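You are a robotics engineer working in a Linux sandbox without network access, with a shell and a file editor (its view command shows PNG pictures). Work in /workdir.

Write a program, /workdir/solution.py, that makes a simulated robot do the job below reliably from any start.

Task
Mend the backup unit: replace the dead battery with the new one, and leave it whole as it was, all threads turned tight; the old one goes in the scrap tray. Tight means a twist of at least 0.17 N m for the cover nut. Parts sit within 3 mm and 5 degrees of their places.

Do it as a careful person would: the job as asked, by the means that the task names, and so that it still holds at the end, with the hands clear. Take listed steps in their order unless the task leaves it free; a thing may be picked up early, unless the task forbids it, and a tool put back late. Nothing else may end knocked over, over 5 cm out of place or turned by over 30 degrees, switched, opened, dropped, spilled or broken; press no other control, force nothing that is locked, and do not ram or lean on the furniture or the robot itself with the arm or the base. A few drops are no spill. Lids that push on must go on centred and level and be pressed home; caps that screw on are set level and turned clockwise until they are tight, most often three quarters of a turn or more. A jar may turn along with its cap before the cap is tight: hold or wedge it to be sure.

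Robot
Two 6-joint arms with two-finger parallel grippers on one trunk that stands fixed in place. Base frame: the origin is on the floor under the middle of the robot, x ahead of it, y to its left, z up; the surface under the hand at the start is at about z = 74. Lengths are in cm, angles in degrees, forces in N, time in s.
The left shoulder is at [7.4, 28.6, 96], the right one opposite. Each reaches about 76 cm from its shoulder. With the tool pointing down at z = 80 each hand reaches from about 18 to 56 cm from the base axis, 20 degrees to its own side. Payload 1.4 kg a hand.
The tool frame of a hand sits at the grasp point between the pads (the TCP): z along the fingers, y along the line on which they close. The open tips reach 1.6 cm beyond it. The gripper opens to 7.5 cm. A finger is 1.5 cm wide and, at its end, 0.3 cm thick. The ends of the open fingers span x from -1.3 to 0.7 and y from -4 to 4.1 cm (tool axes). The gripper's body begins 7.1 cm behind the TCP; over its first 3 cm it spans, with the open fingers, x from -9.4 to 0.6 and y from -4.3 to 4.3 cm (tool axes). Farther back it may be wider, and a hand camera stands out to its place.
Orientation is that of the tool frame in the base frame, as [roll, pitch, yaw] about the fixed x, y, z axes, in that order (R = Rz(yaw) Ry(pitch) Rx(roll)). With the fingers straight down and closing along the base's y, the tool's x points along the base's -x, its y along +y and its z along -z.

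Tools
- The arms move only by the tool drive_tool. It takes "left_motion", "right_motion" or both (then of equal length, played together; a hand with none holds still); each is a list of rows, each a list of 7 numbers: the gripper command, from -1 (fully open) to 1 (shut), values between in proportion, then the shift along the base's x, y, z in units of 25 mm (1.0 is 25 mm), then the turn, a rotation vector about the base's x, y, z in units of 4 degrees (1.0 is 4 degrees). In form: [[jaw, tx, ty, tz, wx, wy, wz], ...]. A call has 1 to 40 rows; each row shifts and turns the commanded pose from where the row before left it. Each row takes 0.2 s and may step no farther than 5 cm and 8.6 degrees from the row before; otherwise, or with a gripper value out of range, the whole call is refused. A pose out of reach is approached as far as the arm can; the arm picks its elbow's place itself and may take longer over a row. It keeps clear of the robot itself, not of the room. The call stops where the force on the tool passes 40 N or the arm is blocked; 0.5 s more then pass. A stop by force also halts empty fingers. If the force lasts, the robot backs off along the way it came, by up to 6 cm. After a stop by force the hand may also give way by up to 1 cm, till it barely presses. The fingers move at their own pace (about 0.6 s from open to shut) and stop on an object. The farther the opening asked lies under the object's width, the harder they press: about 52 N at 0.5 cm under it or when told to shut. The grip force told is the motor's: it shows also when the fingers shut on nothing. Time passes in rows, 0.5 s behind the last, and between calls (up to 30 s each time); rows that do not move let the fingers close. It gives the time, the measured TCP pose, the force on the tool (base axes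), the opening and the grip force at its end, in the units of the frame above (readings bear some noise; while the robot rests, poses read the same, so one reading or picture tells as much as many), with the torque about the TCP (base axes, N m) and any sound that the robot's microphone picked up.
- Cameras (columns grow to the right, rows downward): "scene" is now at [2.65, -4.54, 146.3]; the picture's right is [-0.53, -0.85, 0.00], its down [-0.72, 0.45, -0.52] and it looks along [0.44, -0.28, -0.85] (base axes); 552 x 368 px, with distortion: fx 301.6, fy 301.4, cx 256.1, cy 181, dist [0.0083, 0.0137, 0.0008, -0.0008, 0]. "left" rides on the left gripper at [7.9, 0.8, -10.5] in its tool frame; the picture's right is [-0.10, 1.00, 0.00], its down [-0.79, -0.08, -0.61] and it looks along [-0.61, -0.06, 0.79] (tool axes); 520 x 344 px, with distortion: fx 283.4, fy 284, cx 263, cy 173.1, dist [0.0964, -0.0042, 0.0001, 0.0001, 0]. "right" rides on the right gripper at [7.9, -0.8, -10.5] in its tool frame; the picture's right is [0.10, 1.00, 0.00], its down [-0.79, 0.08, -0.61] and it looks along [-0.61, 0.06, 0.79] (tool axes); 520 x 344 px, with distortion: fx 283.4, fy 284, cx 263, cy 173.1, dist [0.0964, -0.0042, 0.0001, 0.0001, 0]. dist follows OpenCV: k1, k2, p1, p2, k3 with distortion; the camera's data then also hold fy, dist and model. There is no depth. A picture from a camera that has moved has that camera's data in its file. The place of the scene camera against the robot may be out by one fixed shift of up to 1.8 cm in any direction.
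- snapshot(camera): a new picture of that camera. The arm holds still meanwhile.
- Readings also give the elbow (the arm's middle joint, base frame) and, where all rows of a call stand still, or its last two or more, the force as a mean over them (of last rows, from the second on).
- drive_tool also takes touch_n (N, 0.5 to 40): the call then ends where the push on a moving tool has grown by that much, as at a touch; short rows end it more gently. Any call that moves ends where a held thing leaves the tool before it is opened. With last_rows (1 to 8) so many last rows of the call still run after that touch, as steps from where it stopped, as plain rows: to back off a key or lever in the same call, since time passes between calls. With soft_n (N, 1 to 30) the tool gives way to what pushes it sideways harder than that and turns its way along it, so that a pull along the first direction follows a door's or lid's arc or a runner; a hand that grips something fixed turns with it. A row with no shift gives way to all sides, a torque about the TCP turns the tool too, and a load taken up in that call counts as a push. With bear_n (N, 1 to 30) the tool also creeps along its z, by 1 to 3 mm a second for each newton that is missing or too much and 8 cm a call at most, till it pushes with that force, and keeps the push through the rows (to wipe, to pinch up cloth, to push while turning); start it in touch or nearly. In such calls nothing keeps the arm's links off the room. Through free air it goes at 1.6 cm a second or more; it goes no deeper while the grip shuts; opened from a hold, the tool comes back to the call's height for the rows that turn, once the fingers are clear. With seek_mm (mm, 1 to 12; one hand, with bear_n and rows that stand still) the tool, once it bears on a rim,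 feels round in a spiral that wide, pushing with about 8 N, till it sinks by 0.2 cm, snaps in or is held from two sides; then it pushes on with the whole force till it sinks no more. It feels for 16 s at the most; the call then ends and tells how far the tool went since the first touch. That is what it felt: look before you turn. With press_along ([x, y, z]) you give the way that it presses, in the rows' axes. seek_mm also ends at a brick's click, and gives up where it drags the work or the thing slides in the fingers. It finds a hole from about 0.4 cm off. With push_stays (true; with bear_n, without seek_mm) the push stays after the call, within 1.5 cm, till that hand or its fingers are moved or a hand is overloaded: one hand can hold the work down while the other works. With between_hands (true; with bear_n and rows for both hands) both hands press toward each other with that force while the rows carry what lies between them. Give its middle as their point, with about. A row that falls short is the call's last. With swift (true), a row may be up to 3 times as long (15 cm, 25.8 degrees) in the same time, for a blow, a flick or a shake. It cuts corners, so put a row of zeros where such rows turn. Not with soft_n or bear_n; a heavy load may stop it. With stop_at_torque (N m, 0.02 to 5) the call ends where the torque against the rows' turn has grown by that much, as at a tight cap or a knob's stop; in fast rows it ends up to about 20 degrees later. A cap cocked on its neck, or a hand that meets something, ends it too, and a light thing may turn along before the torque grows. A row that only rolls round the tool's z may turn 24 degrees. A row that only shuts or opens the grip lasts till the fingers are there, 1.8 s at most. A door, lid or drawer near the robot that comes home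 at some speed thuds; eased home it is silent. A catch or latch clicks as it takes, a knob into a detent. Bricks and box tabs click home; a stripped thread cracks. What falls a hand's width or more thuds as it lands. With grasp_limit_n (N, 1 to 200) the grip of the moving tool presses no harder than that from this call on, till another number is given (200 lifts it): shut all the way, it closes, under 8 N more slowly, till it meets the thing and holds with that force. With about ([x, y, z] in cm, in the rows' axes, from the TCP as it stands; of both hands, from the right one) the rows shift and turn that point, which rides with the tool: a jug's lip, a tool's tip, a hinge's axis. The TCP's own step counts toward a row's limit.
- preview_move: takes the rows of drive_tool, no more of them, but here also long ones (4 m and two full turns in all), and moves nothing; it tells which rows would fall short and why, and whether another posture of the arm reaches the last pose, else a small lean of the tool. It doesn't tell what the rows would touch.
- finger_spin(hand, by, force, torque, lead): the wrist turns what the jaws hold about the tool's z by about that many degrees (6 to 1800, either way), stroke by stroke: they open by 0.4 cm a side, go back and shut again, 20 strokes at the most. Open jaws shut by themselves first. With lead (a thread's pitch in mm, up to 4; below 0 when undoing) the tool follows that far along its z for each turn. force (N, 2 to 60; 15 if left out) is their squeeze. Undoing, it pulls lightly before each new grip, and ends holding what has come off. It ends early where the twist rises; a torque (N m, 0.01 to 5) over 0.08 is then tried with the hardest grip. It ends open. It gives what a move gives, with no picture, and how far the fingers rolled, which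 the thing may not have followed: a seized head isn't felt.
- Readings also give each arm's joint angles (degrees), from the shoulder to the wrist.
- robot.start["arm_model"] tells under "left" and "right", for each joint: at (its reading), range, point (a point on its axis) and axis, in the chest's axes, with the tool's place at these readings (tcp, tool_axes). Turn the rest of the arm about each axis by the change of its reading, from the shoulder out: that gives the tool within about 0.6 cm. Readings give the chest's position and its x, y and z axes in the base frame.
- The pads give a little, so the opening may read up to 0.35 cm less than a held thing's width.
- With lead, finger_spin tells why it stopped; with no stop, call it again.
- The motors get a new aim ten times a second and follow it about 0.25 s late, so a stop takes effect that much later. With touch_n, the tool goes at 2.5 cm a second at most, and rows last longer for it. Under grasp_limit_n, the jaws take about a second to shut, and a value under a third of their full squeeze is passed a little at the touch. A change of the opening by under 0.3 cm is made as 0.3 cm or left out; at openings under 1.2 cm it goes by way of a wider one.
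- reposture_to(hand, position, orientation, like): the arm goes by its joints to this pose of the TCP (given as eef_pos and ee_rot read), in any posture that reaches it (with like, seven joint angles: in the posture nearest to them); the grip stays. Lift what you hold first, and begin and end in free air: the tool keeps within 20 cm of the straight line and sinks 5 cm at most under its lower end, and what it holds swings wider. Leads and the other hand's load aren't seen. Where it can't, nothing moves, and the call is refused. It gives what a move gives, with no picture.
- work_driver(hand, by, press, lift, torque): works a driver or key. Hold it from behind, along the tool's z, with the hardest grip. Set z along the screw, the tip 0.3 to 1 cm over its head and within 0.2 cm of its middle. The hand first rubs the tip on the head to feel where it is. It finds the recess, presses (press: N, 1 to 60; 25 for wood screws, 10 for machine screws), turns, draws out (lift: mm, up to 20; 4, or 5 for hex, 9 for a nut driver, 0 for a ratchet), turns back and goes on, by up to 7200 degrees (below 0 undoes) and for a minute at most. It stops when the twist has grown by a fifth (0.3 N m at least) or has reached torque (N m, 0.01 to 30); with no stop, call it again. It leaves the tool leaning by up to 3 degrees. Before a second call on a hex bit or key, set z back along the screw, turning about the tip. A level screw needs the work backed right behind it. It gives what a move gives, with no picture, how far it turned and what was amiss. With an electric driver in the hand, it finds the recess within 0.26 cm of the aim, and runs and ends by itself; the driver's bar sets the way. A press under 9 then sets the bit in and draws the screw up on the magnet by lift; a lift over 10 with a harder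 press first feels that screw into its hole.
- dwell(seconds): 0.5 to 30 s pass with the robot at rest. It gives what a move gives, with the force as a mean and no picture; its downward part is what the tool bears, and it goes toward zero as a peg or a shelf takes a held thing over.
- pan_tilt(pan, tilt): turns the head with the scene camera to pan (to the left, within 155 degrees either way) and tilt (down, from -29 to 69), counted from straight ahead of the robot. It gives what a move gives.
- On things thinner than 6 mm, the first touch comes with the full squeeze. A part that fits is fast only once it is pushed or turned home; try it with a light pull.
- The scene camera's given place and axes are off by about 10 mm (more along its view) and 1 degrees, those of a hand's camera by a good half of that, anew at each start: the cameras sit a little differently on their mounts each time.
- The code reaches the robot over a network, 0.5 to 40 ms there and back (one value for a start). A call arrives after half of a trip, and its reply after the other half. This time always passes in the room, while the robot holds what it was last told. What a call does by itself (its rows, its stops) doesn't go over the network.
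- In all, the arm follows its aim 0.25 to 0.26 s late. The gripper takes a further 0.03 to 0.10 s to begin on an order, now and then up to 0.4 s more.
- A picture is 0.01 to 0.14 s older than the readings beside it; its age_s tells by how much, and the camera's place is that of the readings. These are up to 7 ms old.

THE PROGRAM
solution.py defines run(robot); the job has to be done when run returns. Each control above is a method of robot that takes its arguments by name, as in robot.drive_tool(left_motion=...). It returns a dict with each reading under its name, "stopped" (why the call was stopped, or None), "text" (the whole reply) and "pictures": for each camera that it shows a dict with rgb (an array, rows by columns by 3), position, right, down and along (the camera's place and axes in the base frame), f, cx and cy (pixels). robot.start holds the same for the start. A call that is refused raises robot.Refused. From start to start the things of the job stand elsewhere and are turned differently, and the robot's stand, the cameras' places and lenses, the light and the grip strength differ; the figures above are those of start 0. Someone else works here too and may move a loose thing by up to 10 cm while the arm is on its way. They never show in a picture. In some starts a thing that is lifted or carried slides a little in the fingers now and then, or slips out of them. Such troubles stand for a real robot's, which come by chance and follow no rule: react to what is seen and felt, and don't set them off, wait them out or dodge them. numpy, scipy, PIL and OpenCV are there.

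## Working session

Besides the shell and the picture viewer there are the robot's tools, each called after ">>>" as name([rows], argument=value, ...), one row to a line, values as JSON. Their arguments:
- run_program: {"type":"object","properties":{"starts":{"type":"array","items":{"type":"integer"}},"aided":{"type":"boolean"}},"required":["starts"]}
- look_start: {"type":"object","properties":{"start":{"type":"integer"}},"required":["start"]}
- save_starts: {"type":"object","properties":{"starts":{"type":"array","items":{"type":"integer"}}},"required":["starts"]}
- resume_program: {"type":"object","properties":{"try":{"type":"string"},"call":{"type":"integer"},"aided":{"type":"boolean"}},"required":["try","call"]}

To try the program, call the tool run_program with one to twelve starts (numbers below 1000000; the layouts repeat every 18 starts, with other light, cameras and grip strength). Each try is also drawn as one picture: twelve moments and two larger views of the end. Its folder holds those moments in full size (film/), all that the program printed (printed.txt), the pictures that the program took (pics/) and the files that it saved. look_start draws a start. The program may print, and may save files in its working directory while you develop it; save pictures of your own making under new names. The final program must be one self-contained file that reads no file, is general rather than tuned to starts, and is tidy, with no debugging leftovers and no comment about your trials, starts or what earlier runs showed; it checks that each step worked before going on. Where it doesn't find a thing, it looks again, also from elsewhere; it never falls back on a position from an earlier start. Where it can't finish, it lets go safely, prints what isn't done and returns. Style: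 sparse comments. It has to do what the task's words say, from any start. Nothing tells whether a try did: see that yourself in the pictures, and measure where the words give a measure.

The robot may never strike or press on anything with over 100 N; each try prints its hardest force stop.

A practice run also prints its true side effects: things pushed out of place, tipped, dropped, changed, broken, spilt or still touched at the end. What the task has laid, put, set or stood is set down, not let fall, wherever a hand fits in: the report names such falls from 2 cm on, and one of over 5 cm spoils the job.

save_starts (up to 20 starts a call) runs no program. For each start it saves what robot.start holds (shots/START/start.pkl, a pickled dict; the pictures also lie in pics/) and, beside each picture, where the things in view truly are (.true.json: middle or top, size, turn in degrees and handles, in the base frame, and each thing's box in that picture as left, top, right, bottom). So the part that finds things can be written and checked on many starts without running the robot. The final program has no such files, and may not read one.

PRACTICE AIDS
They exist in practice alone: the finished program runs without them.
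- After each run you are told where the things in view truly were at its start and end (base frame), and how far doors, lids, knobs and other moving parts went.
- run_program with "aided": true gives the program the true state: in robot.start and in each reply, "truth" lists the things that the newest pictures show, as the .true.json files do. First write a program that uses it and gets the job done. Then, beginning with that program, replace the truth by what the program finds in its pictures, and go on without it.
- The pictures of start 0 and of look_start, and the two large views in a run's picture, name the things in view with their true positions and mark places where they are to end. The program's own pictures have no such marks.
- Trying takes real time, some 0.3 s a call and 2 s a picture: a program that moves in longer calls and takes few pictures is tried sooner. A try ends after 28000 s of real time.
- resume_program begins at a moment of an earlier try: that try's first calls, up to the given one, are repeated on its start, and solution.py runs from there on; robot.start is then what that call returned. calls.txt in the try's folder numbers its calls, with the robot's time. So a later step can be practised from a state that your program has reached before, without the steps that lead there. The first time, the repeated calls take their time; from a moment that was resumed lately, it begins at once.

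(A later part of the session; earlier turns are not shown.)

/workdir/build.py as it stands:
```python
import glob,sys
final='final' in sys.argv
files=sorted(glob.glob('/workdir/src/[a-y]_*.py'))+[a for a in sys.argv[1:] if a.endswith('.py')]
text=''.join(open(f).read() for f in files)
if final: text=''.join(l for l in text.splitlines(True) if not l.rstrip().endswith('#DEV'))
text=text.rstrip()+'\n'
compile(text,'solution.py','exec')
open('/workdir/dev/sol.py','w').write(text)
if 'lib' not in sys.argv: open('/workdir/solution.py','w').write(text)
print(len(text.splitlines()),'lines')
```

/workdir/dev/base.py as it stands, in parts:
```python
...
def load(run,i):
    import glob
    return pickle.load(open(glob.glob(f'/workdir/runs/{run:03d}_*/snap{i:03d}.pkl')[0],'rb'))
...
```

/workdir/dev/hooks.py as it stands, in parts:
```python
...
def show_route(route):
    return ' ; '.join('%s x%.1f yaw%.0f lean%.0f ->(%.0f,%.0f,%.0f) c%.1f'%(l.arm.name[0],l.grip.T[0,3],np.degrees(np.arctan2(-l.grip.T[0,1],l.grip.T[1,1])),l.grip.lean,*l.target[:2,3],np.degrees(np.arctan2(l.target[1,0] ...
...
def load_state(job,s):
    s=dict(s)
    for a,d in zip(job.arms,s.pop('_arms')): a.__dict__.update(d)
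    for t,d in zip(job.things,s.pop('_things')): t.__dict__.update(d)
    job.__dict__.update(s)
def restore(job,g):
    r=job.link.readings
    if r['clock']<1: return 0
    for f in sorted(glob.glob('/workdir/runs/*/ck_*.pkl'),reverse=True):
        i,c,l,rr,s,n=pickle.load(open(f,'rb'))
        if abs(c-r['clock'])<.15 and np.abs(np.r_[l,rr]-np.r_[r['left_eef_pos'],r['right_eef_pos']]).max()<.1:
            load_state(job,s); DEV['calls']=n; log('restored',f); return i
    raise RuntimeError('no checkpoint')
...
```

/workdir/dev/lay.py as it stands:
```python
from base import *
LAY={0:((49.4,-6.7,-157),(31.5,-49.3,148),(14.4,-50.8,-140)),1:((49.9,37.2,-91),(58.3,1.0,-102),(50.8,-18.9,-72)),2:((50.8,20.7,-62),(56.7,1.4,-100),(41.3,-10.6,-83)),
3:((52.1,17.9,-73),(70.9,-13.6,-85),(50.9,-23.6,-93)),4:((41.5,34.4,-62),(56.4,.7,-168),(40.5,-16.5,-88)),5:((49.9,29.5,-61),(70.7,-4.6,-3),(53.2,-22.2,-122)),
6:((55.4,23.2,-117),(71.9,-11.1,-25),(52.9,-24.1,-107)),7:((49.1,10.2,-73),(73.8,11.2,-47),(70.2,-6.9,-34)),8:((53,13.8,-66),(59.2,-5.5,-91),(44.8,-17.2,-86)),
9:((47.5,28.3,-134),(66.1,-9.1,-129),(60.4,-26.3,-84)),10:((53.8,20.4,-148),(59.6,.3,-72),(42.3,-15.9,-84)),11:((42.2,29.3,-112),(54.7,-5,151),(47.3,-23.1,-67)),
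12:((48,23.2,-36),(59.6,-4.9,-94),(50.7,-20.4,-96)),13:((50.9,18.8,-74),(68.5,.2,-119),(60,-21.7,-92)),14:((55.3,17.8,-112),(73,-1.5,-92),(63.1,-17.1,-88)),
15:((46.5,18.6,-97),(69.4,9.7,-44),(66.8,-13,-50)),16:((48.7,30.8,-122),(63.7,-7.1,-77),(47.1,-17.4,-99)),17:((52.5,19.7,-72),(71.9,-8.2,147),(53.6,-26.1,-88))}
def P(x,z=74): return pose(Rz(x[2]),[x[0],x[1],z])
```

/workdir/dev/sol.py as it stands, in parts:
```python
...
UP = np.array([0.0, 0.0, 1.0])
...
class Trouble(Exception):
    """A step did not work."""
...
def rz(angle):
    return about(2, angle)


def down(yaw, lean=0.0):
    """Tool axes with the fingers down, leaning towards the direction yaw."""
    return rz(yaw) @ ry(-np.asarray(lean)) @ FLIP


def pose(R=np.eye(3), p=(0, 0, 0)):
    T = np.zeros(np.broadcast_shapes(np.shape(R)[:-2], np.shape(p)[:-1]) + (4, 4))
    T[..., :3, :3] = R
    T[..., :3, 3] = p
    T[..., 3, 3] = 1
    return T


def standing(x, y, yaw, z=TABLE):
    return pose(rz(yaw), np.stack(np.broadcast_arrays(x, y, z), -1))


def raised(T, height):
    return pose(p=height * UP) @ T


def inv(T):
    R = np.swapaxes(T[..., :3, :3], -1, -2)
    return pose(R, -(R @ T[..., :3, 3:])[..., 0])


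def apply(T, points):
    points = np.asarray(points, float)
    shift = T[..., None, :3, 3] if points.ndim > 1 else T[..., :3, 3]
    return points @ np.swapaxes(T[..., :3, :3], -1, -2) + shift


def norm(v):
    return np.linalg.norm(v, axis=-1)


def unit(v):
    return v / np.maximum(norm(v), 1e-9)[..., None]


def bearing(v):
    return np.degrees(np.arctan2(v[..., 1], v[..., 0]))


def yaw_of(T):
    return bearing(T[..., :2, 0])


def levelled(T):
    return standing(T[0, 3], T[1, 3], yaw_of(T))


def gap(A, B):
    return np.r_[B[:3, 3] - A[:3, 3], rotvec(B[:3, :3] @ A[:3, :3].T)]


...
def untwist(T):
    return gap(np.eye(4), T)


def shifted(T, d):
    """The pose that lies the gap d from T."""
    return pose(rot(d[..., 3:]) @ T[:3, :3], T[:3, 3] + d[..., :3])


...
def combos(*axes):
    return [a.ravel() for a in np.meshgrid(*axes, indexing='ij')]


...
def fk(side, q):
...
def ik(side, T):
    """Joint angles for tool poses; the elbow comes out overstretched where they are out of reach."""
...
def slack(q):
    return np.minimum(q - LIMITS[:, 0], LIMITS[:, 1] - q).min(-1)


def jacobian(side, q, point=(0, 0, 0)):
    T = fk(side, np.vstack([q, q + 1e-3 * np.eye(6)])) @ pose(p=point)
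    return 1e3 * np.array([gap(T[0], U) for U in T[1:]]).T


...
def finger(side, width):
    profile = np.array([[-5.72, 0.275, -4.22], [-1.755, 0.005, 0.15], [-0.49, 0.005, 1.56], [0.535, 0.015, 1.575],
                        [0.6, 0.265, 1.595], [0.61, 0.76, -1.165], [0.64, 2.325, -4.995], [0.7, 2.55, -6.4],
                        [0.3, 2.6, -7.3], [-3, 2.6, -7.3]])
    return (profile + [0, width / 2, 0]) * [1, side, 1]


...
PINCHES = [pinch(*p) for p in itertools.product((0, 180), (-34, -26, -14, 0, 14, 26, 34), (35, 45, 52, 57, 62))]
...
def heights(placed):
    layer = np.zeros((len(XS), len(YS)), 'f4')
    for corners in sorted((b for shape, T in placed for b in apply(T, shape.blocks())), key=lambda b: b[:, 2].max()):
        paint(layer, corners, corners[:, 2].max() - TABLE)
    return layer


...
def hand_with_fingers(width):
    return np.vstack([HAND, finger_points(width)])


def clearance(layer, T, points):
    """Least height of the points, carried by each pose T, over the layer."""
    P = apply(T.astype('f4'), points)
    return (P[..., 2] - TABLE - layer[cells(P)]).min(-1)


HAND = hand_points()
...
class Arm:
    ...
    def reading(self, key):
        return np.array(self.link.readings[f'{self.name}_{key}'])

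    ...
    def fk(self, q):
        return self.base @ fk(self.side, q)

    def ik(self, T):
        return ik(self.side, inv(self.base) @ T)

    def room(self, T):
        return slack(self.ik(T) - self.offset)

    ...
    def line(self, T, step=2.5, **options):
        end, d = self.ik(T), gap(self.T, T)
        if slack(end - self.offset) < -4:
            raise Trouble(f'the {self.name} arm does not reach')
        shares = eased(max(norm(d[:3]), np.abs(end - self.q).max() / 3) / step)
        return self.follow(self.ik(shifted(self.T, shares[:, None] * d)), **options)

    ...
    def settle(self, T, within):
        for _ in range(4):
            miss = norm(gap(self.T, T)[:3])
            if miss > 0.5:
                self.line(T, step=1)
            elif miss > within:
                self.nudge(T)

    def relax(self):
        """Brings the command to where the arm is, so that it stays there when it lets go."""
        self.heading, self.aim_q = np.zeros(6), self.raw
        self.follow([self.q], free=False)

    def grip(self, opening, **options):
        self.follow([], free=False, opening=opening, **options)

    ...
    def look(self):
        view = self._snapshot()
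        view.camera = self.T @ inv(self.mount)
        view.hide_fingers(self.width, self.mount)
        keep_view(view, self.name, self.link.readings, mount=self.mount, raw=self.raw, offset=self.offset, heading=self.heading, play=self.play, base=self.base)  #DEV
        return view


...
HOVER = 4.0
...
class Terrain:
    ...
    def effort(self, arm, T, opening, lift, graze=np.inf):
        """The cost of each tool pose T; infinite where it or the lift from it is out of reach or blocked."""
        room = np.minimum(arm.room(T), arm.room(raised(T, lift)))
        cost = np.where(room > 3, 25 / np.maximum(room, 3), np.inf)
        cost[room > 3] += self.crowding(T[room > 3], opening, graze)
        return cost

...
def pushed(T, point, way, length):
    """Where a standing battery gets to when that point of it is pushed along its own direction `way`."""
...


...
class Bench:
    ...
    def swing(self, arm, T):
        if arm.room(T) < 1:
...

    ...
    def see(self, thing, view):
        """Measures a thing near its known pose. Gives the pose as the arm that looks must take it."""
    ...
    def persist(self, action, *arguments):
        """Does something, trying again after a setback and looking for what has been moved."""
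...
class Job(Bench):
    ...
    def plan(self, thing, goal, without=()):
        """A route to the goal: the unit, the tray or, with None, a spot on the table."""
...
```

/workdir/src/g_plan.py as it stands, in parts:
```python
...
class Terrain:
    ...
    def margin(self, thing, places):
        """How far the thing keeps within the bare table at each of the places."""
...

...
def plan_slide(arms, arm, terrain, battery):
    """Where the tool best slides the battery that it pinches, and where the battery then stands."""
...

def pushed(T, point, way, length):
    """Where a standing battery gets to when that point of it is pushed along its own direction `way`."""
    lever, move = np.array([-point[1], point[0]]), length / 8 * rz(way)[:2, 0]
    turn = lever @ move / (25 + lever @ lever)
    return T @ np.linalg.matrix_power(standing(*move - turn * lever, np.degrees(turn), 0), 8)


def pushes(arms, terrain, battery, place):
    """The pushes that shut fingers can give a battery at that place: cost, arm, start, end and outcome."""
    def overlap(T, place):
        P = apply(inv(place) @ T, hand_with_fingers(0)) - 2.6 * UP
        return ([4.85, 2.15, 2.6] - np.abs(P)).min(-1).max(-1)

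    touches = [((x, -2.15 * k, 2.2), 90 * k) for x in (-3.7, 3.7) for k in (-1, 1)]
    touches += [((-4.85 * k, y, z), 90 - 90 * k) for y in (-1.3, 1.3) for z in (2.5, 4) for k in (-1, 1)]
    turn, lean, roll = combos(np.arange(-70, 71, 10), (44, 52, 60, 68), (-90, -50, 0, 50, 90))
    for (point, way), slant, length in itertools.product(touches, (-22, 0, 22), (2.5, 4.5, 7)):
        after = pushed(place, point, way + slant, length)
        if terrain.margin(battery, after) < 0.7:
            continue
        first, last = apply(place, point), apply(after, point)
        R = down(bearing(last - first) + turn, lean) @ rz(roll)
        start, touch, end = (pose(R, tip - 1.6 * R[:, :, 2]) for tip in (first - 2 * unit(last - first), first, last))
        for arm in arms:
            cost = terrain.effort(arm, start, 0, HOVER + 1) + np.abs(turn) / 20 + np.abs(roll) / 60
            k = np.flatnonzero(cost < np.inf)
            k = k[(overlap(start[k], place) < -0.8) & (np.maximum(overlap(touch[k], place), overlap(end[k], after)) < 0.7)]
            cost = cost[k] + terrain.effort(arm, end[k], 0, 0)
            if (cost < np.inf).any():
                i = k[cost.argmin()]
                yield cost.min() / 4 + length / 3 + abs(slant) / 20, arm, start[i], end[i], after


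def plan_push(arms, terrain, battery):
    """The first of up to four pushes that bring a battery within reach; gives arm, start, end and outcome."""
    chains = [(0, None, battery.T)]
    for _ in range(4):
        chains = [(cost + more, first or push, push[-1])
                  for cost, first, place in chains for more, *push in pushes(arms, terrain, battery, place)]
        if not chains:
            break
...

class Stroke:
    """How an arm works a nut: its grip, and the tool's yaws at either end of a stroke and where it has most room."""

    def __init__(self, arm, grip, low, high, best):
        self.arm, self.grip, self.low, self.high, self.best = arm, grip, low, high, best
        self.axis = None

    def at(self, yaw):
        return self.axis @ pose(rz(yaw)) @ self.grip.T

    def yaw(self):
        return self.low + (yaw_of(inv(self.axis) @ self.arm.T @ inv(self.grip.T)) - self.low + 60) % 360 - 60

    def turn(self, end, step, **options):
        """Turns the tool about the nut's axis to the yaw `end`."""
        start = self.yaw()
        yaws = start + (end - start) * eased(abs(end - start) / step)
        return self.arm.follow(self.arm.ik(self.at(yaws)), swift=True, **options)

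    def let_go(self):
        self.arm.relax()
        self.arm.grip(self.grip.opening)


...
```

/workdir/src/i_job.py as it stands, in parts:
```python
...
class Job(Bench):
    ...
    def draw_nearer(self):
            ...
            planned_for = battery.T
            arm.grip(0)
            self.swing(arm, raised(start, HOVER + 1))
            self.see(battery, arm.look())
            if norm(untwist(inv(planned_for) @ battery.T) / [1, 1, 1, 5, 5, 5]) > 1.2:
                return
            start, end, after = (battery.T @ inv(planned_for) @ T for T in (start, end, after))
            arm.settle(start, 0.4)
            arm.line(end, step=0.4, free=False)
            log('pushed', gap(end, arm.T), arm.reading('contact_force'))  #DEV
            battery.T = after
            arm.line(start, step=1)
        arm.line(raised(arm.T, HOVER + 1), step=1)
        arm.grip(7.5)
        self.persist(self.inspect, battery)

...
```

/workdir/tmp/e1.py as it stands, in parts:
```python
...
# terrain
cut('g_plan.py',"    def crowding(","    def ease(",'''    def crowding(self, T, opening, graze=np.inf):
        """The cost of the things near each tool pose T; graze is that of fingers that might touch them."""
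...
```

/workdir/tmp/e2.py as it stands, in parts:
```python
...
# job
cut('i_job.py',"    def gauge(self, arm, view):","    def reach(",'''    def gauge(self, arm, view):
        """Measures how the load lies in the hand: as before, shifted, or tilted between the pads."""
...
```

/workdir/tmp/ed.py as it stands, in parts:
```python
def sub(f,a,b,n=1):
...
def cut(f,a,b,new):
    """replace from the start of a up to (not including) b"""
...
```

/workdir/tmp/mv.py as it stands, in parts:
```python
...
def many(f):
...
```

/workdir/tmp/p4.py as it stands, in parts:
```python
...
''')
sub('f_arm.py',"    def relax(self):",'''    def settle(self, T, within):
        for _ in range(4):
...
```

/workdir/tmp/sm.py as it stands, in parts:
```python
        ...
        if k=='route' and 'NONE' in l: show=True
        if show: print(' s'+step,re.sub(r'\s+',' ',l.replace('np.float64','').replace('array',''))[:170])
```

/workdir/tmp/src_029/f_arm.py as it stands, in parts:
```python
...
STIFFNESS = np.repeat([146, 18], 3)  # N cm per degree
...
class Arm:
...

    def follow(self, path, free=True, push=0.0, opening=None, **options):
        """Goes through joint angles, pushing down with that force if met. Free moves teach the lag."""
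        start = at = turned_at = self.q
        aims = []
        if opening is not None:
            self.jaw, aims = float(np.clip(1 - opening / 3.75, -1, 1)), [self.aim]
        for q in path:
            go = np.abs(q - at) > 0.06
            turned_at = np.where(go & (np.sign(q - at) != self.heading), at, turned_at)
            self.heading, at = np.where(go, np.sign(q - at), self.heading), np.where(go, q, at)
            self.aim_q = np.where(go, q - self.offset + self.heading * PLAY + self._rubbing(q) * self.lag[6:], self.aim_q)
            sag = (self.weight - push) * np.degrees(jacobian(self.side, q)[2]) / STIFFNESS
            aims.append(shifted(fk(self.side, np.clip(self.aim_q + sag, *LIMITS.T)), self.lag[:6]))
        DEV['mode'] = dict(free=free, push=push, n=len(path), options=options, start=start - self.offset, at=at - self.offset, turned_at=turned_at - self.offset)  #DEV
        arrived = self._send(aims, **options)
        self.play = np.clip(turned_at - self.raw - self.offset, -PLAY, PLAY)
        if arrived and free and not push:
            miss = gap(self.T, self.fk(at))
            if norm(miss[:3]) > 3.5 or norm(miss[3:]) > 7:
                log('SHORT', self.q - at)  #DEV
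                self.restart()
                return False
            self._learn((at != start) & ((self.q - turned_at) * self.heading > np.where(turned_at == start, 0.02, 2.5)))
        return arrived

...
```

View /workdir/tmp/a.png

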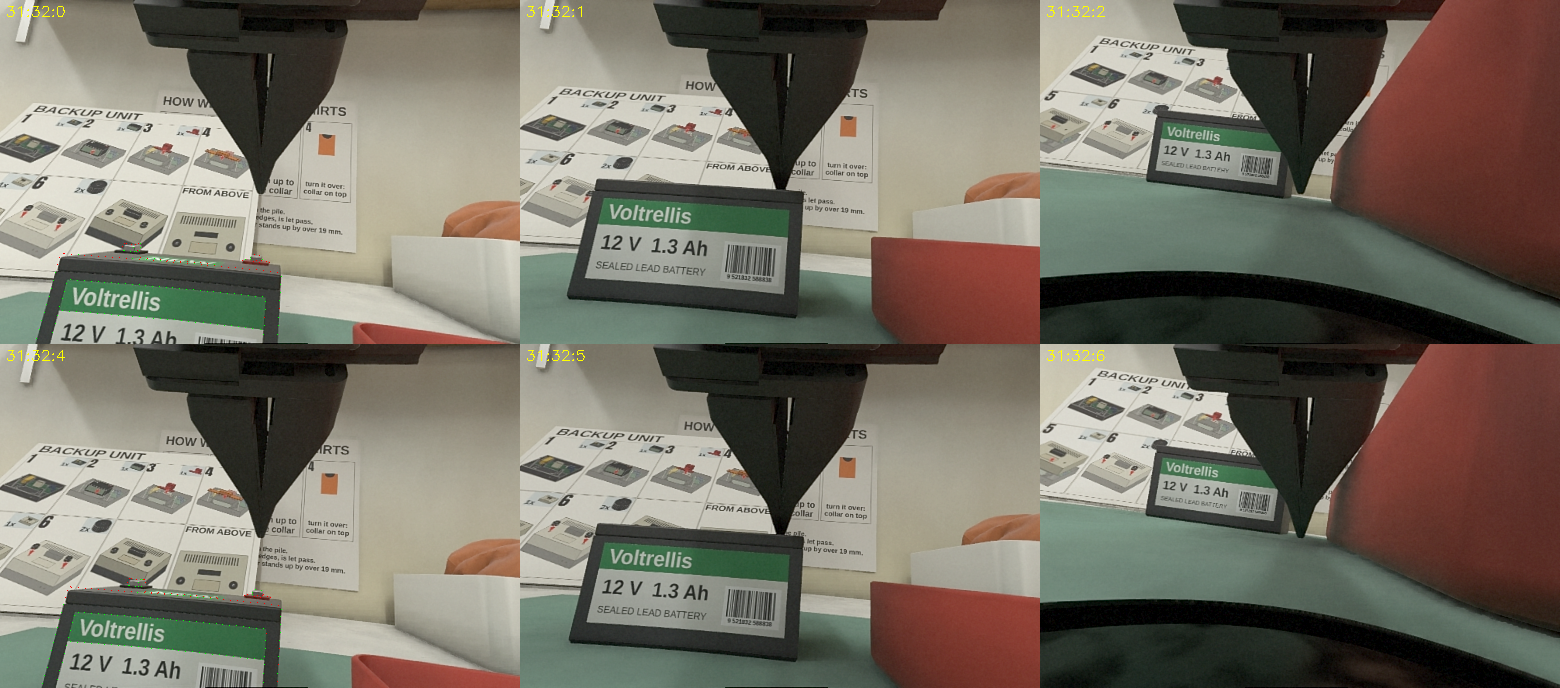

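```bash
cd /workdir; cat > tmp/x_drag.py <<'EOF'


def drag(self, press, length, opening=0):
    battery, terrain = self.new, self.terrain(self.new)
    found = []
    x, side, turn, lean = combos((-3.3, 3.3, -2.5, 2.5), (-1, 1), np.arange(-50, 51, 10), (30, 40, 48, 55, 60, 65))
    tips = apply(battery.T, np.c_[x, 2.15 * side, 0 * x + 5.2])
    way = -side[:, None] * battery.T[:3, 1]
    for arm in self.arms:
        R = down(bearing(-way) + turn, lean)
        T = pose(R, tips - R @ [0.6, 0, -0.2])
        cost = terrain.effort(arm, T, opening, HOVER) + (3.3 - np.abs(x)) + abs(turn) / 30 + lean / 30
        i = cost.argmin()
        found.append((cost[i], arm, T[i], way[i], (x[i], side[i], turn[i], lean[i])))
    cost, arm, T, way, info = min(found, key=lambda f: f[0])
    log('drag', arm.name, cost, info, arm.ik(T).round(), battery.T[:3, 3], yaw_of(battery.T))
    old = battery.T
    arm.grip(opening)
    self.swing(arm, raised(T, HOVER))
    T = self.see(battery, arm.look()) @ inv(old) @ T
    arm.settle(raised(T, 0.7), 0.3)
    arm.line(T, step=0.3, push=press)
    log('press', gap(T, arm.T), arm.reading('contact_force'))
    arm.look()
    for k in (1, 2):
        E = pose(p=k * length / 2 * way) @ T
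        arm.line(E, step=0.4, push=press)
        log('dragged', gap(E, arm.T), arm.reading('contact_force'))
        arm.look()
    arm.relax()
    arm.line(raised(arm.T, HOVER + 1), step=1)
    arm.grip(7.5)
    self.persist(self.inspect, battery)
    log('result', battery.T[:3, 3], yaw_of(battery.T), gap(old, battery.T), 'model', gap(old, pushed(old, (info[0], 2.15 * info[1]), -90 * info[1], length)))


def run(robot):
    job = Job(robot)
    restore(job, globals())
    drag(job, 4, 4)
    drag(job, 3, 4)
    log(show_route(job.plan(job.new, job.case)))
EOF
python build.py tmp/x_drag.py
```

```text
2086 lines
```

>>> resume_program(try="029_start32", call=46, aided=true)

```text
start 32: the program crashed; ended at 80 s after 1 calls; force stops 0; side effects: none; picture: runs/032_start32/film.png
truly, at the start (base frame, cm): backup unit case middle [55.3, 17.8, 78.9], turned -112.0 degrees; new battery middle [73.0, -1.5, 76.8], turned -92.0 degrees; backup unit cover middle [55.3, 17.8, 81.5], turned -112.0 degrees; cover nut middle [55.1, 25.6, 83.6], turned -112.0 degrees; cover nut middle [49.7, 12.3, 83.6], turned -112.0 degrees; scrap tray top [63.1, -17.1, 74.4], turned -88.0 degrees
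truly, at the end (base frame, cm): backup unit case middle [55.3, 17.8, 78.9], turned -112.0 degrees; new battery middle [73.0, -1.5, 76.8], turned -92.0 degrees; backup unit cover middle [55.3, 17.8, 81.5], turned -112.0 degrees; cover nut middle [55.1, 25.6, 83.6], turned -112.0 degrees; cover nut middle [49.7, 12.3, 83.6], turned -112.0 degrees; scrap tray middle [63.1, -17.1, 75.7], turned -88.0 degrees; folded orange t-shirt middle [65.7, -42.7, 76.9], turned -89.0 degrees; folded orange t-shirt middle [67.5, -43.4, 74.9], turned -91.0 degrees; backup unit leaflet middle [100.5, 17.3, 87.3], turned -90.0 degrees
Traceback (most recent call last):
  File "solution.py", line 2084, in run
    drag(job, 4, 4)
    ~~~~^^^^^^^^^^^
  File "solution.py", line 2063, in drag
    self.swing(arm, raised(T, HOVER))
    ~~~~~~~~~~^^^^^^^^^^^^^^^^^^^^^^^
  File "solution.py", line 1405, in swing
    raise Trouble(f'the {arm.name} arm does not reach')
<run_path>.Trouble: the left arm does not reach
```

```bash
cd /workdir; sed 's/np.float64//g; s/array//g; s/np.int64//g' runs/032_start32/log.txt | cut -c1-200; cd tmp; python mv.py 3 1 32:32:1 32:32:2 32:32:3 32:32:6 32:32:7 32:32:8
```

```text
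46 79 restored /workdir/runs/029_start32/ck_01.pkl
46 79 drag left inf ((-3.3), (-1), (-50), (30)) [  24.   85. -121.  243.  103.  156.] [73.29 -1.13 74.  ] -91.45Traceback (most recent call last):
  File "/workdir/tmp/mv.py", line 24, in <module>
    sheet([image(snap(a),float(sys.argv[2]),label=a) for a in sys.argv[3:]],int(sys.argv[1]))
                 ~~~~^^^
  File "/workdir/tmp/mv.py", line 9, in snap
    r,s,i=map(int,a.split(':')); e=pickle.load(open(f'/workdir/runs/{r:03d}_start{s}/snap{i:03d}.pkl','rb'))
                                               ~~~~^^^^^^^^^^^^^^^^^^^^^^^^^^^^^^^^^^^^^^^^^^^^^^^^^^^^^^^^
FileNotFoundError: [Errno 2] No such file or directory: '/workdir/runs/032_start32/snap001.pkl'
```

View /workdir/tmp/a.png

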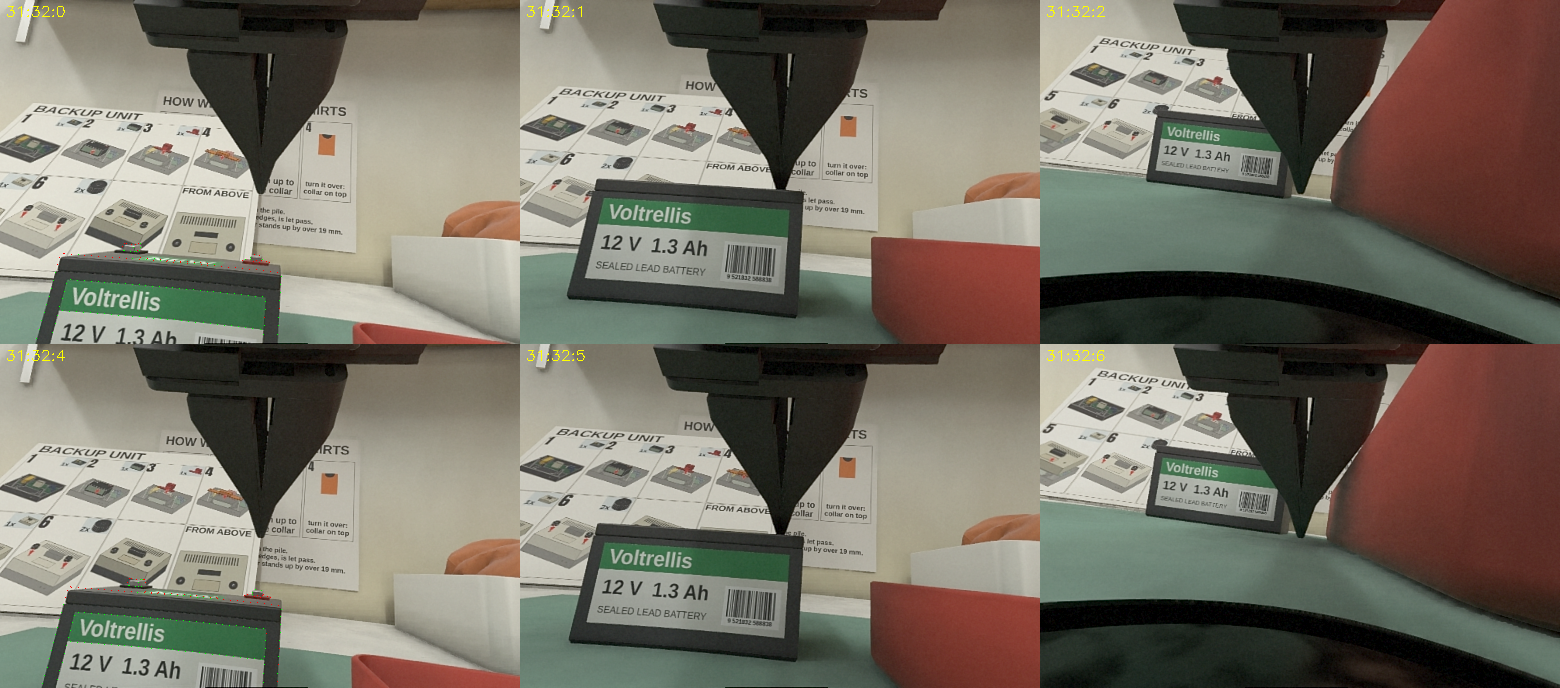

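```bash
cd /workdir/tmp; cat > h1.py <<'EOF'
from off import *
j=job(14); i,c,l,rr,s,n=pickle.load(open('/workdir/runs/029_start32/ck_01.pkl','rb')); load_state(j,s)
b=j.new; terrain=j.terrain(b); arm=j.arms[1]; print(arm.offset, untwist(arm.base))
for lean in (50,55,60,63,66,70):
    d=np.arange(60,80,.1); T=pose(down(0,lean),np.c_[6+d,-30+0*d,79.6+0*d]); r=slack(ik(-1,T))
    print(lean,[d[r>k].max() for k in (0,3,8)], 'clear',clearance(heights([]),T[:1],HAND))
for x in (3.3,4):
  for zc in (-.2,.4):
    for lean in (55,60,63,66):
        turn=np.arange(-10,41,10); tip=apply(b.T,[x,2.15,5.2]); R=down(bearing(b.T[:3,1])+turn,lean); T=pose(R,tip-R@[.6,0,zc])
        print(x,zc,lean,arm.room(T).round(),arm.room(raised(T,4)).round(),clearance(terrain.wide,T,HAND).round(1))
EOF
python h1.py
```

```text
[ 0.16  0.09 -0.1   0.45 -0.55 -0.52] [ 0.25 -0.62 -0.04 -0.24  0.07  0.03]
50 [np.float64(69.00000000000013), np.float64(68.80000000000013), np.float64(68.60000000000012)] clear [5.37]
55 [np.float64(70.60000000000015), np.float64(70.50000000000014), np.float64(70.20000000000014)] clear [4.08]
60 [np.float64(72.00000000000017), np.float64(71.90000000000018), np.float64(71.70000000000016)] clear [2.8]
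63 [np.float64(72.80000000000018), np.float64(72.70000000000019), np.float64(72.40000000000018)] clear [2.04]
66 [np.float64(73.5000000000002), np.float64(73.40000000000019), np.float64(73.20000000000019)] clear [1.29]
70 [np.float64(74.4000000000002), np.float64(74.2000000000002), np.float64(74.0000000000002)] clear [0.23]
3.3 -0.2 55 [-35. -29. -25. -24. -24. -27.] [-36. -30. -26. -25. -25. -28.] [4.1 4.1 0.6 0.6 0.6 0.6]
3.3 -0.2 60 [-28. -22. -18. -17. -17. -20.] [-29. -23. -19. -17. -18. -21.] [ 2.8  2.8 -0.7 -0.7 -0.7 -0.7]
3.3 -0.2 63 [-25. -18. -15. -13. -14. -17.] [-25. -19. -15. -13. -14. -17.] [ 2.1  2.1 -1.4 -1.4 -1.4 -1.4]
3.3 -0.2 66 [-22. -15. -11. -10. -10. -13.] [-22. -15. -11.  -9. -10. -13.] [ 1.4  1.4 -2.1 -2.1 -2.1 -2.1]
3.3 0.4 55 [-33. -27. -23. -21. -22. -25.] [-34. -28. -24. -22. -23. -26.] [4.4 4.4 0.9 0.9 0.9 1.7]
3.3 0.4 60 [-26. -20. -16. -14. -15. -18.] [-27. -21. -16. -15. -16. -19.] [ 3.1  3.1 -0.4 -0.4 -0.4  0.6]
3.3 0.4 63 [-23. -16. -12. -10. -11. -14.] [-23. -17. -12. -11. -11. -15.] [ 2.4  2.4 -1.1 -1.1 -1.1 -0.1]
3.3 0.4 66 [-20. -13.  -9.   3.  -3. -11.] [-20. -13.  -9.   3.  -2. -11.] [ 1.6  1.6 -1.9 -1.9 -1.9 -1.9]
4 -0.2 55 [-33. -27. -24. -22. -23. -26.] [-34. -28. -25. -23. -24. -27.] [4.1 4.1 0.6 0.6 0.6 1.3]
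4 -0.2 60 [-27. -21. -17. -15. -16. -19.] [-27. -21. -17. -16. -17. -20.] [ 2.8  2.8 -0.7 -0.7 -0.7  0.3]
4 -0.2 63 [-23. -17. -13. -12. -13. -16.] [-24. -17. -13. -12. -13. -16.] [ 2.1  2.1 -1.4 -1.4 -1.4 -0.4]
4 -0.2 66 [-20. -14. -10.  -8.  -9. -12.] [-20. -14. -10.  -8.  -9. -12.] [ 1.4  1.4 -2.1 -2.1 -2.1 -1. ]
4 0.4 55 [-31. -25. -21. -20. -21. -24.] [-33. -26. -23. -21. -22. -25.] [4.4 4.4 0.9 0.9 0.9 3. ]
4 0.4 60 [-25. -18. -15. -13. -14. -17.] [-26. -19. -15. -14. -14. -18.] [ 3.1  3.1 -0.4 -0.4 -0.4  2. ]
4 0.4 63 [-21. -15. -11.  -9. -10. -13.] [-22. -15. -11. -10. -10. -14.] [ 2.4  2.4 -1.1 -1.1 -1.1  1.3]
4 0.4 66 [-18. -12.   0.   8.   4. -10.] [-18. -12.   1.   8.   5. -10.] [ 1.6  1.6 -1.9 -1.9 -1.9 -0.7]
```

```bash
cd /workdir/tmp; cat > h2.py <<'EOF'
# replay the real pushes of 029_start32 against candidate models
from off import *
import re
L=open('/workdir/runs/029_start32/log.txt').read().splitlines()
M=many('/workdir/runs/029_start32/moves3.pkl'); TR=many('/workdir/runs/029_start32/tracks.pkl')
j=job(14); i,c,l,rr,s,n=pickle.load(open('/workdir/runs/029_start32/ck_01.pkl','rb')); load_state(j,s)
data=[]
def P(n):
    return levelled([t for t in TR if t['n']==n and t['kind']=='see'][-1]['out'])
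last=None
for k,l in enumerate(L):
    w=l.split()
    if w[2]=='snap': last=int(w[3])
    if w[2]=='pushed':
        call=int(w[0]); nxt=next(int(x.split()[3]) for x in L[k:] if x.split()[2]=='snap')
        m0,m1=[m for m in M if m['call']<=call][-2:]
        arm=j.arms[m1['arm']=='right']
        data.append((P(last),P(nxt),arm.fk(m0['raw']+arm.offset),arm.fk(m1['raw']+arm.offset),arm.name))
pickle.dump(data,open('pushdata.pkl','wb'))
FP=np.array([a+u*(b-a) for side in (-1,1) for v in [finger(side,0)] for a,b in list(zip(v[:6],v[1:7]))+[(v[1]+[0,.8*side,0],v[2]+[0,.25*side,0])] for u in np.arange(0,1,.1)])
def sim(B,A0,A1,mu,c2,verbose=False):
    d=gap(A0,A1); n=int(norm(d[:3])/.05); prev=apply(A0,FP); cs=[]
    for u in np.arange(1,n+1)/n:
        W=apply(shifted(A0,u*d),FP); Q=apply(inv(B),W); pen=([4.85,2.15,2.6]-np.abs(Q-[0,0,2.6])); k=pen.min(1).argmax()
        if pen[k].min()>0:
            ax=pen[k,:2].argmin(); nrm=np.zeros(2); nrm[ax]=-np.sign(Q[k,ax]); t=np.array([-nrm[1],nrm[0]]); p=Q[k,:2]
            lever=np.array([-p[1],p[0]]); C=np.eye(2)+np.outer(lever,lever)/c2
            v=((W[k]-prev[k])@B[:3,:3])[:2]; v=v+(pen[k,ax]-v@nrm)*nrm
            f=np.linalg.solve(C,v)
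            if abs(f@t)>mu*(f@nrm):
                f=nrm+mu*np.sign(f@t)*t; f=f*(v@nrm)/((C@f)@nrm)
            B=B@standing(*f,np.degrees(lever@f/c2),0); cs.append(p)
        prev=W
    if verbose and cs: print('   contact',cs[0],cs[-1])
    return B
if __name__=='__main__':
  for mu in (.2,.3,.4,.6,1):
    for c2 in (9,16,28):
        e=np.array([gap(B1,sim(B0,A0,A1,mu,c2))[[0,1,5]] for B0,B1,A0,A1,_ in data]); print(mu,c2,np.sqrt((e**2).mean(0)),e[:,2])
  for B0,B1,A0,A1,n in data: print(n,gap(B0,B1)[[0,1,5]],gap(B0,sim(B0,A0,A1,.4,28,True))[[0,1,5]])
EOF
python h2.py
```

```text
0.2 9 [ 0.35  0.53 10.95] [ -1.04 -18.28  16.23   1.99  -4.88  -9.64]
0.2 16 [0.21 0.33 6.86] [  0.29 -10.97   9.17   1.7   -3.04  -8.09]
0.2 28 [0.37 0.23 3.39] [ 1.72 -2.43  2.35  1.4  -1.12 -7.18]
0.3 9 [ 0.37  0.54 11.44] [ -1.13 -18.91  15.69   1.99  -4.88 -12.34]
0.3 16 [0.27 0.34 7.34] [  0.15 -11.22   8.89   1.7   -3.04 -10.3 ]
0.3 28 [0.41 0.24 3.83] [ 1.4  -2.66  2.32  1.4  -1.13 -8.4 ]
0.4 9 [ 0.37  0.54 11.39] [ -1.23 -18.91  15.49   1.99  -4.88 -12.34]
0.4 16 [0.27 0.35 7.42] [  0.11 -11.22   8.89   1.7   -3.04 -10.62]
0.4 28 [0.43 0.25 4.04] [ 1.38 -2.66  2.32  1.4  -1.13 -8.97]
0.6 9 [ 0.37  0.54 11.4 ] [ -1.39 -18.91  15.49   1.99  -4.88 -12.36]
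0.6 16 [0.27 0.35 7.42] [  0.02 -11.22   8.89   1.7   -3.04 -10.63]
0.6 28 [0.43 0.25 4.04] [ 1.34 -2.66  2.32  1.4  -1.13 -8.97]
1 9 [ 0.38  0.54 11.38] [ -1.46 -18.91  15.49   1.99  -4.88 -12.21]
1 16 [0.28 0.35 7.39] [ -0.12 -11.22   8.89   1.7   -3.04 -10.51]
1 28 [0.43 0.25 4.04] [ 1.26 -2.67  2.32  1.4  -1.13 -8.98]
   contact [4.84 0.16] [4.84 0.55]
right [ 0.06  2.   -4.83] [-0.37  2.22 -3.46]
   contact [ 4.85 -2.11] [ 4.81 -1.87]
right [  1.58   5.14 -21.54] [  1.27   5.15 -24.21]
   contact [-4.81 -2.03] [-4.8  -2.03]
left [-0.82 -5.9  14.66] [-1.37 -6.08 16.98]
   contact [-4.83 -0.55] [-4.8  -0.55]
left [-0.26 -1.68 -0.54] [-0.32 -2.08  0.86]
   contact [ 4.83 -1.61] [ 4.8  -1.68]
right [ 0.56  1.66 -5.69] [ 0.36  1.64 -6.82]
   contact [ 4.85 -0.28] [4.81 0.97]
right [1.24 3.58 1.95] [ 0.55  3.94 -7.02]
```

```bash
cd /workdir/tmp; cat > h3.py <<'EOF'
exec(open('h2.py').read().split("if __name__")[0])
for mu in (0,.05,.1,.15):
    for c2 in (20,28,36):
        e=np.array([gap(B1,sim(B0,A0,A1,mu,c2))[[0,1,5]] for B0,B1,A0,A1,_ in data]); print(mu,c2,np.sqrt((e**2).mean(0)),e[:,2],e[:,0])
for B0,B1,A0,A1,n in data: print(n,B0[:2,3],yaw_of(B0).round(),apply(A0,[0,0,1.6]),apply(A1,[0,0,1.6]),A0[:3,2],A0[:3,1])
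EOF
python h3.py; grep -E "push|see new|pinch|slide" ../runs/029_start21/log.txt | sed 's/np.float64//g; s/array//g' | cut -c1-170 | head -20
```

```text
0 20 [0.17 0.3  4.75] [ 4.43 -2.9   6.68  2.98 -1.81 -7.1 ] [-0.01  0.21 -0.24 -0.17 -0.07  0.17]
0 28 [0.26 0.23 3.86] [ 4.54  2.68  2.61  2.38 -0.29 -6.98] [-0.01  0.05 -0.6  -0.18 -0.08  0.15]
0 36 [0.36 0.21 4.39] [ 4.61  6.34 -0.1   2.02  0.83 -7.02] [-0.01 -0.06 -0.85 -0.19 -0.09  0.12]
0.05 20 [0.12 0.28 4.79] [ 3.51 -4.93  6.49  2.07 -2.09 -7.1 ] [-0.1   0.09 -0.23 -0.09 -0.1   0.01]
0.05 28 [0.26 0.22 3.54] [ 3.84  0.76  2.46  1.7  -0.83 -7.08] [-0.1  -0.08 -0.58 -0.09 -0.16 -0.01]
0.05 36 [0.37 0.2  3.84] [ 4.04  4.44 -0.17  1.47  0.37 -7.08] [-0.11 -0.21 -0.85 -0.1  -0.17 -0.03]
0.1 20 [0.15 0.25 5.06] [ 2.57 -6.68  6.6   1.58 -2.25 -7.15] [-0.19  0.05 -0.25 -0.04 -0.11 -0.15]
0.1 28 [0.29 0.21 3.46] [ 3.12 -1.53  2.53  1.4  -1.1  -7.08] [-0.2  -0.17 -0.61 -0.06 -0.19 -0.17]
0.1 36 [0.41 0.22 3.43] [ 3.46  2.65 -0.26  1.28 -0.04 -7.06] [-0.21 -0.36 -0.85 -0.07 -0.23 -0.18]
0.15 20 [0.2  0.26 5.09] [ 1.64 -7.18  6.37  1.58 -2.26 -7.28] [-0.28  0.01 -0.24 -0.04 -0.11 -0.29]
0.15 28 [0.33 0.21 3.42] [ 2.41 -2.07  2.47  1.4  -1.11 -7.12] [-0.3  -0.24 -0.61 -0.06 -0.19 -0.33]
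0.15 36 [0.44 0.24 3.23] [ 2.88  1.52 -0.37  1.28 -0.17 -7.07] [-0.31 -0.43 -0.82 -0.07 -0.25 -0.34]
right [73.27 -1.07] -91.0 [75.05 -8.1  77.64] [73.96 -4.45 78.2 ] [ 0.6   0.5  -0.62] [-0.48 -0.4  -0.78]
right [73.19  1.17] -97.0 [71.29 -5.44 77.54] [70.76  2.63 76.87] [ 0.56  0.55 -0.62] [-0.44 -0.43 -0.78]
left [74.67  6.22] -118.0 [76.56 12.73 77.69] [73.28  5.83 77.64] [ 0.62 -0.6  -0.5 ] [0.73 0.2  0.66]
left [73.92  0.28] -103.0 [76.79  6.5  77.96] [76.22  3.64 78.05] [ 0.66 -0.66 -0.37] [0.66 0.25 0.71]
right [73.64 -1.29] -103.0 [71.42 -7.99 77.69] [71.16 -4.14 77.36] [ 0.56  0.55 -0.62] [-0.79  0.13 -0.6 ]
right [74.07  0.46] -109.0 [73.75 -6.38 77.99] [73.7  -0.94 77.27] [ 0.74  0.45 -0.5 ] [-0.42 -0.27 -0.87]
46 76 see new battery 0.40 fit 0.81 397 like 0.79 [ 1.55 -0.56  0.01 -0.26  0.49  1.96] err [ 0.05 -0.16  0.01 -0.51]
46 76 push right [70.55 -6.36 78.8 ] [ 70.54 -15.36  78.8 ] [ 27.  72.  53.   4. 129.  79.] expect [ 70.05 -20.53] -95.89
49 82 see new battery 0.40 fit 0.83 409 like 0.82 [ 0.06 -0.17  0.07 -0.31 -0.06 -0.62] err [ 0.09 -0.33  0.07 -1.13]
51 90 pushed [-0.15  1.37  0.09  1.34 -0.33  1.57] [ 6.1  4.  -3.1]
56 99 see new battery 0.40 fit 0.26 400 like 0.48 [ 0.5  -0.33  0.2  -0.02  0.02  0.78] err [ -1.47  -0.92   0.2  -15.73]
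56 99 see new battery 1.50 fit 0.88 398 like 0.80 [ 1.97  0.41 -0.26 -0.17  1.27 16.67] err [ 0.06 -0.16 -0.26  0.16]
56 99 push right [ 67.48 -25.43  77.19] [ 73.57 -23.18  77.19] [  5.  56.  88. -15.  78. -59.] expect [ 74.6  -18.47] -57.81
59 104 see new battery 0.40 fit 0.70 368 like 0.77 [-0.08 -0.08  0.08 -0.57  0.34 -0.64] err [-0.07 -0.23  0.08 -0.48]
62 113 pushed [-0.38 -0.47 -0.74 -0.47  1.16 -0.51] [-9.8 -2.   1.6]
67 122 see new battery 0.40 fit 0.78 389 like 0.76 [ 0.31 -0.79  0.09 -1.13  0.64  2.65] err [ 0.28 -0.22  0.09 -0.8 ]
67 122 pinch right 34 57 10.42 [ 18.  77.  40.  14. 122.  25.]
70 125 see new battery 0.40 fit 0.74 314 like 0.85 [ 0.29 -0.27  0.09 -0.8  -0.08  0.02] err [ 0.54 -0.51  0.09 -0.77]
76 132 slide 4.87 22.97 [-12.22   4.45   0.    -0.    -0.    15.  ]
83 145 see new battery 0.40 fit 0.83 419 like 0.74 [ 1.08  0.16 -0.03 -0.23 -0.01  6.49] err [ 0.07 -0.13 -0.03 -0.06]
86 151 see new battery 0.40 fit 0.84 193 like 0.80 [ 0.2  -0.09  0.02 -0.26 -0.21  0.1 ] err [ 0.26 -0.21  0.02  0.04]
101 168 see new battery 0.40 fit 0.90 190 like 0.79 [ 0.22  0.01 -0.07 -0.28 -0.02  0.59] err [ 0.19 -0.19 -0.07 -0.42]
353 640 see new battery 0.40 fit 0.92 201 like 0.78 [-0.03 -0.03 -0.11 -0.27  0.05  0.24] err [ 0.16 -0.22 -0.11 -0.18]
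```

```bash
cd /workdir/tmp; cat > e4.py <<'EOF'
from ed import *
cut('g_plan.py',"def pushed(T, point, way, length):","class Stroke:",'''def pushed(T, point, way, length):
    """Where a standing battery gets to when that point of it is pushed along its own direction `way`."""
    lever, move = np.array([-point[1], point[0]]), length / 8 * way[:2]
    turn = lever @ move / (24 + lever @ lever)
    return T @ np.linalg.matrix_power(standing(*move - turn * lever, np.degrees(turn), 0), 8)


def pushes(arms, terrain, battery, place):
    """The pushes that shut fingers can give a battery at that place: cost, arm, start, end and outcome.

    The tips have little friction, so they push square to a face."""
    def overlap(T, place):
        P = apply(inv(place) @ T, hand_with_fingers(0)) - 2.6 * UP
        return ([4.85, 2.15, 2.6] - np.abs(P)).min(-1).max(-1)

    touches = [((x, -2.55 * k, 2.2), (0, k, 0)) for x in (-3.7, 0, 3.7) for k in (-1, 1)]
    touches += [((-5.25 * k, y, z), (k, 0, 0)) for y in (-1.4, 0, 1.4) for z in (2.5, 4) for k in (-1, 1)]
    turn, lean, roll = combos(np.arange(-70, 71, 10), (44, 52, 60, 68, 76), (-90, -50, 0, 50, 90))
    for (point, way), length in itertools.product(np.array(touches), (2.5, 4.5, 7, 10)):
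        after = pushed(place, point, way, length)
        if terrain.margin(battery, after) < 0.7:
            continue
        first, last = apply(place, point), apply(after, point)
        R = down(bearing(last - first) + turn, lean) @ rz(roll)
        start, touch, end = (pose(R, tip - 1.6 * R[:, :, 2]) for tip in (first - 2 * unit(last - first), first, last))
        squarely = np.minimum(*(R[:, :, 2] @ T[:3, :3] @ way for T in (place, after))) > 0.25
        for arm in arms:
            cost = terrain.effort(arm, start, 0, HOVER + 1) + np.abs(turn) / 20 + np.abs(roll) / 60
            k = np.flatnonzero(squarely & (cost < np.inf))
            k = k[(overlap(start[k], place) < -0.8) & (np.maximum(overlap(touch[k], place), overlap(end[k], after)) < 0.3)]
            cost = cost[k] + terrain.effort(arm, end[k], 0, 0)
            if (cost < np.inf).any():
                i = k[cost.argmin()]
                yield cost.min() / 4 + length / 4, arm, start[i], end[i], after


def plan_push(arms, terrain, battery):
    """The first of a few pushes that bring a battery well within reach; gives arm, start, end and outcome."""
    chains = [(0, None, battery.T)]
    for _ in range(5):
        chains = [(cost + more, first or push, push[-1])
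                  for cost, first, place in chains for more, *push in pushes(arms, terrain, battery, place)]
        if not chains:
            break
        costs, _, places = map(np.array, zip(*((cost, 0, place) for cost, _, place in chains)))
        farther = pose(p=unit(places[:, :3, 3] * [1, 1, 0])) @ places
        ease = np.minimum(*(terrain.ease(arms, battery.grips + PINCHES, T) for T in (places, farther)))
        order = np.argsort(costs - ease.clip(None, 10))
        if ease[order[0]] > 3:
            return chains[order[0]][1]
        unlike = {(*np.round(places[i][:2, 3] / 2), round(yaw_of(places[i]) / 8)): chains[i] for i in order[::-1]}
        chains = [chains[i] for i in order if any(chains[i] is c for c in unlike.values())][:12]
    raise Trouble(f'the {battery.name} is out of reach')


''')
sub('g_plan.py',"        costs, _, places = map(np.array, zip(*((cost, 0, place) for cost, _, place in chains)))\n","        costs, places = np.array([chain[0] for chain in chains]), np.array([chain[2] for chain in chains])\n")
sub('f_arm.py','''    def follow(self, path, free=True, push=0.0, opening=None, **options):
        """Goes through joint angles, pushing down with that force if met. Free moves teach the lag."""''','''    def follow(self, path, free=True, push=0.0, shove=(0, 0, 0), opening=None, **options):
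        """Goes through joint angles, pushing down or shoving with that force if met. Free moves teach the lag."""''')
sub('f_arm.py',"sag = (self.weight - push) * np.degrees(jacobian(self.side, q)[2]) / STIFFNESS","sag = ((self.weight - push) * UP + shove) @ np.degrees(jacobian(self.side, q)[:3]) / STIFFNESS")
sub('i_job.py',"arm.line(end, step=0.4, free=False)\n            log('pushed'","arm.line(end, step=0.4, free=False, shove=1.5 * unit(gap(start, end)[:3]))\n            log('pushed'")
EOF
python e4.py; cd ..; python build.py lib; cd tmp; cat > h4.py <<'EOF'
exec(open('h2.py').read().split("if __name__")[0])
def loop(j,rng,out):
    b=j.new; true=b.T.copy(); mu=rng.uniform(0,.2); c2=rng.uniform(18,32)
    for k in range(12):
        b.T=true@standing(*rng.normal(size=2)*.2,rng.normal()*.7,0)
        r=j.plan(j.new,j.case) or j.plan(j.new,j.case,(*j.nuts,j.cover,j.bar,j.bridge))
        if r: out.append(show_route(r)); return True
        terrain=j.terrain(b); ways=list(itertools.product(j.arms,PINCHES))
        costs=[terrain.effort(a,b.T[None]@g.T,g.opening,HOVER)[0]+g.cost for a,g in ways]
        if min(costs)<np.inf:
            a,g=ways[np.argmin(costs)]; a.raw=a.ik(b.T@g.T)-a.offset; s=plan_slide(j.arms,a,terrain,b)
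            out.append(f'pinch {a.name} {g.askew} {g.lean} c{min(costs):.1f} {a.raw.round()} slide {s and gap(a.T,s[0]).round()[[0,1,5]]}')
            if not s: return False
            true=s[1]
        else:
            t=time.time()
            try: a,s,e,after=plan_push(j.arms,terrain,b)
            except Trouble as t: out.append(str(t)); return False
            true=sim(true,pose(p=rng.normal(size=3)*.2)@s,pose(p=rng.normal(size=3)*.35)@e,mu,c2)
            out.append(f'push {a.name} {s[:2,3].round()} {(e-s)[:2,3].round(1)} -> {after[:2,3].round(1)} {yaw_of(after):.0f} true {true[:2,3].round(1)} {yaw_of(true):.0f} t{time.time()-t:.0f}')
    return False
if __name__=='__main__':
  for a in sys.argv[1:]:
    st,seed=map(int,a.split(':')); j=job(st); out=[]; ok=loop(j,np.random.default_rng(seed),out); print('==',a,ok); [print('   ',o) for o in out]
EOF
export OMP_NUM_THREADS=1; (timeout 550 python h4.py 14:0 14:2 > o1.txt 2>&1 &) ; timeout 550 python h4.py 3:0 14:1; sleep 20; cat o1.txt
```

```text
2048 lines
== 3:0 True
    push right [71. -6.] [ -0.4 -12. ] -> [ 69.2 -23.3] -100 true [ 72.4 -23.9] -71 t0
    push right [ 68. -30.] [4.1 1.9] -> [ 73.3 -22.9] -59 true [ 73.5 -23.2] -61 t4
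    push right [ 71. -29.] [5.1 4. ] -> [ 75.6 -20.4] -40 true [ 75.7 -21.1] -38 t0
    push right [ 75. -28.] [3.5 8.2] -> [ 76.1 -16.3] -5 true [ 77.2 -16.5] -5 t0
    pinch right -14 62 c10.8 [ 19.  79.  39.   6. 123.  20.] slide [-10.   0.   0.]
    r x0.0 yaw-0 lean40 ->(51,-1,0) c10.3 ; l x0.0 yaw-0 lean30 ->(50,17,-73) c10.3
== 14:1 False
    push right [70. -9.] [0.2 4.5] -> [73.2  0.8] -95 true [73.5  1.1] -97 t2
    push left [75.  9.] [-1.2 -6.4] -> [71.9 -3.2] -104 true [73.1 -4.3] -91 t0
    the new battery is out of reach
== 14:0 False
    push right [72. -9.] [0.4 9. ] -> [73.3  5.4] -92 true [73.2  5.1] -94 t5
    push left [74. 13.] [-1.4 -8.9] -> [70.8 -1.3] -105 true [73.2 -1.7] -83 t0
    the new battery is out of reach
== 14:2 False
    push right [71. -9.] [0.1 6.5] -> [72.6  3.1] -91 true [73.2  3.1] -95 t3
    push left [74. 11.] [-1.6 -8.9] -> [71.  -3.3] -106 true [72.9 -4.1] -83 t0
    the new battery is out of reach
```

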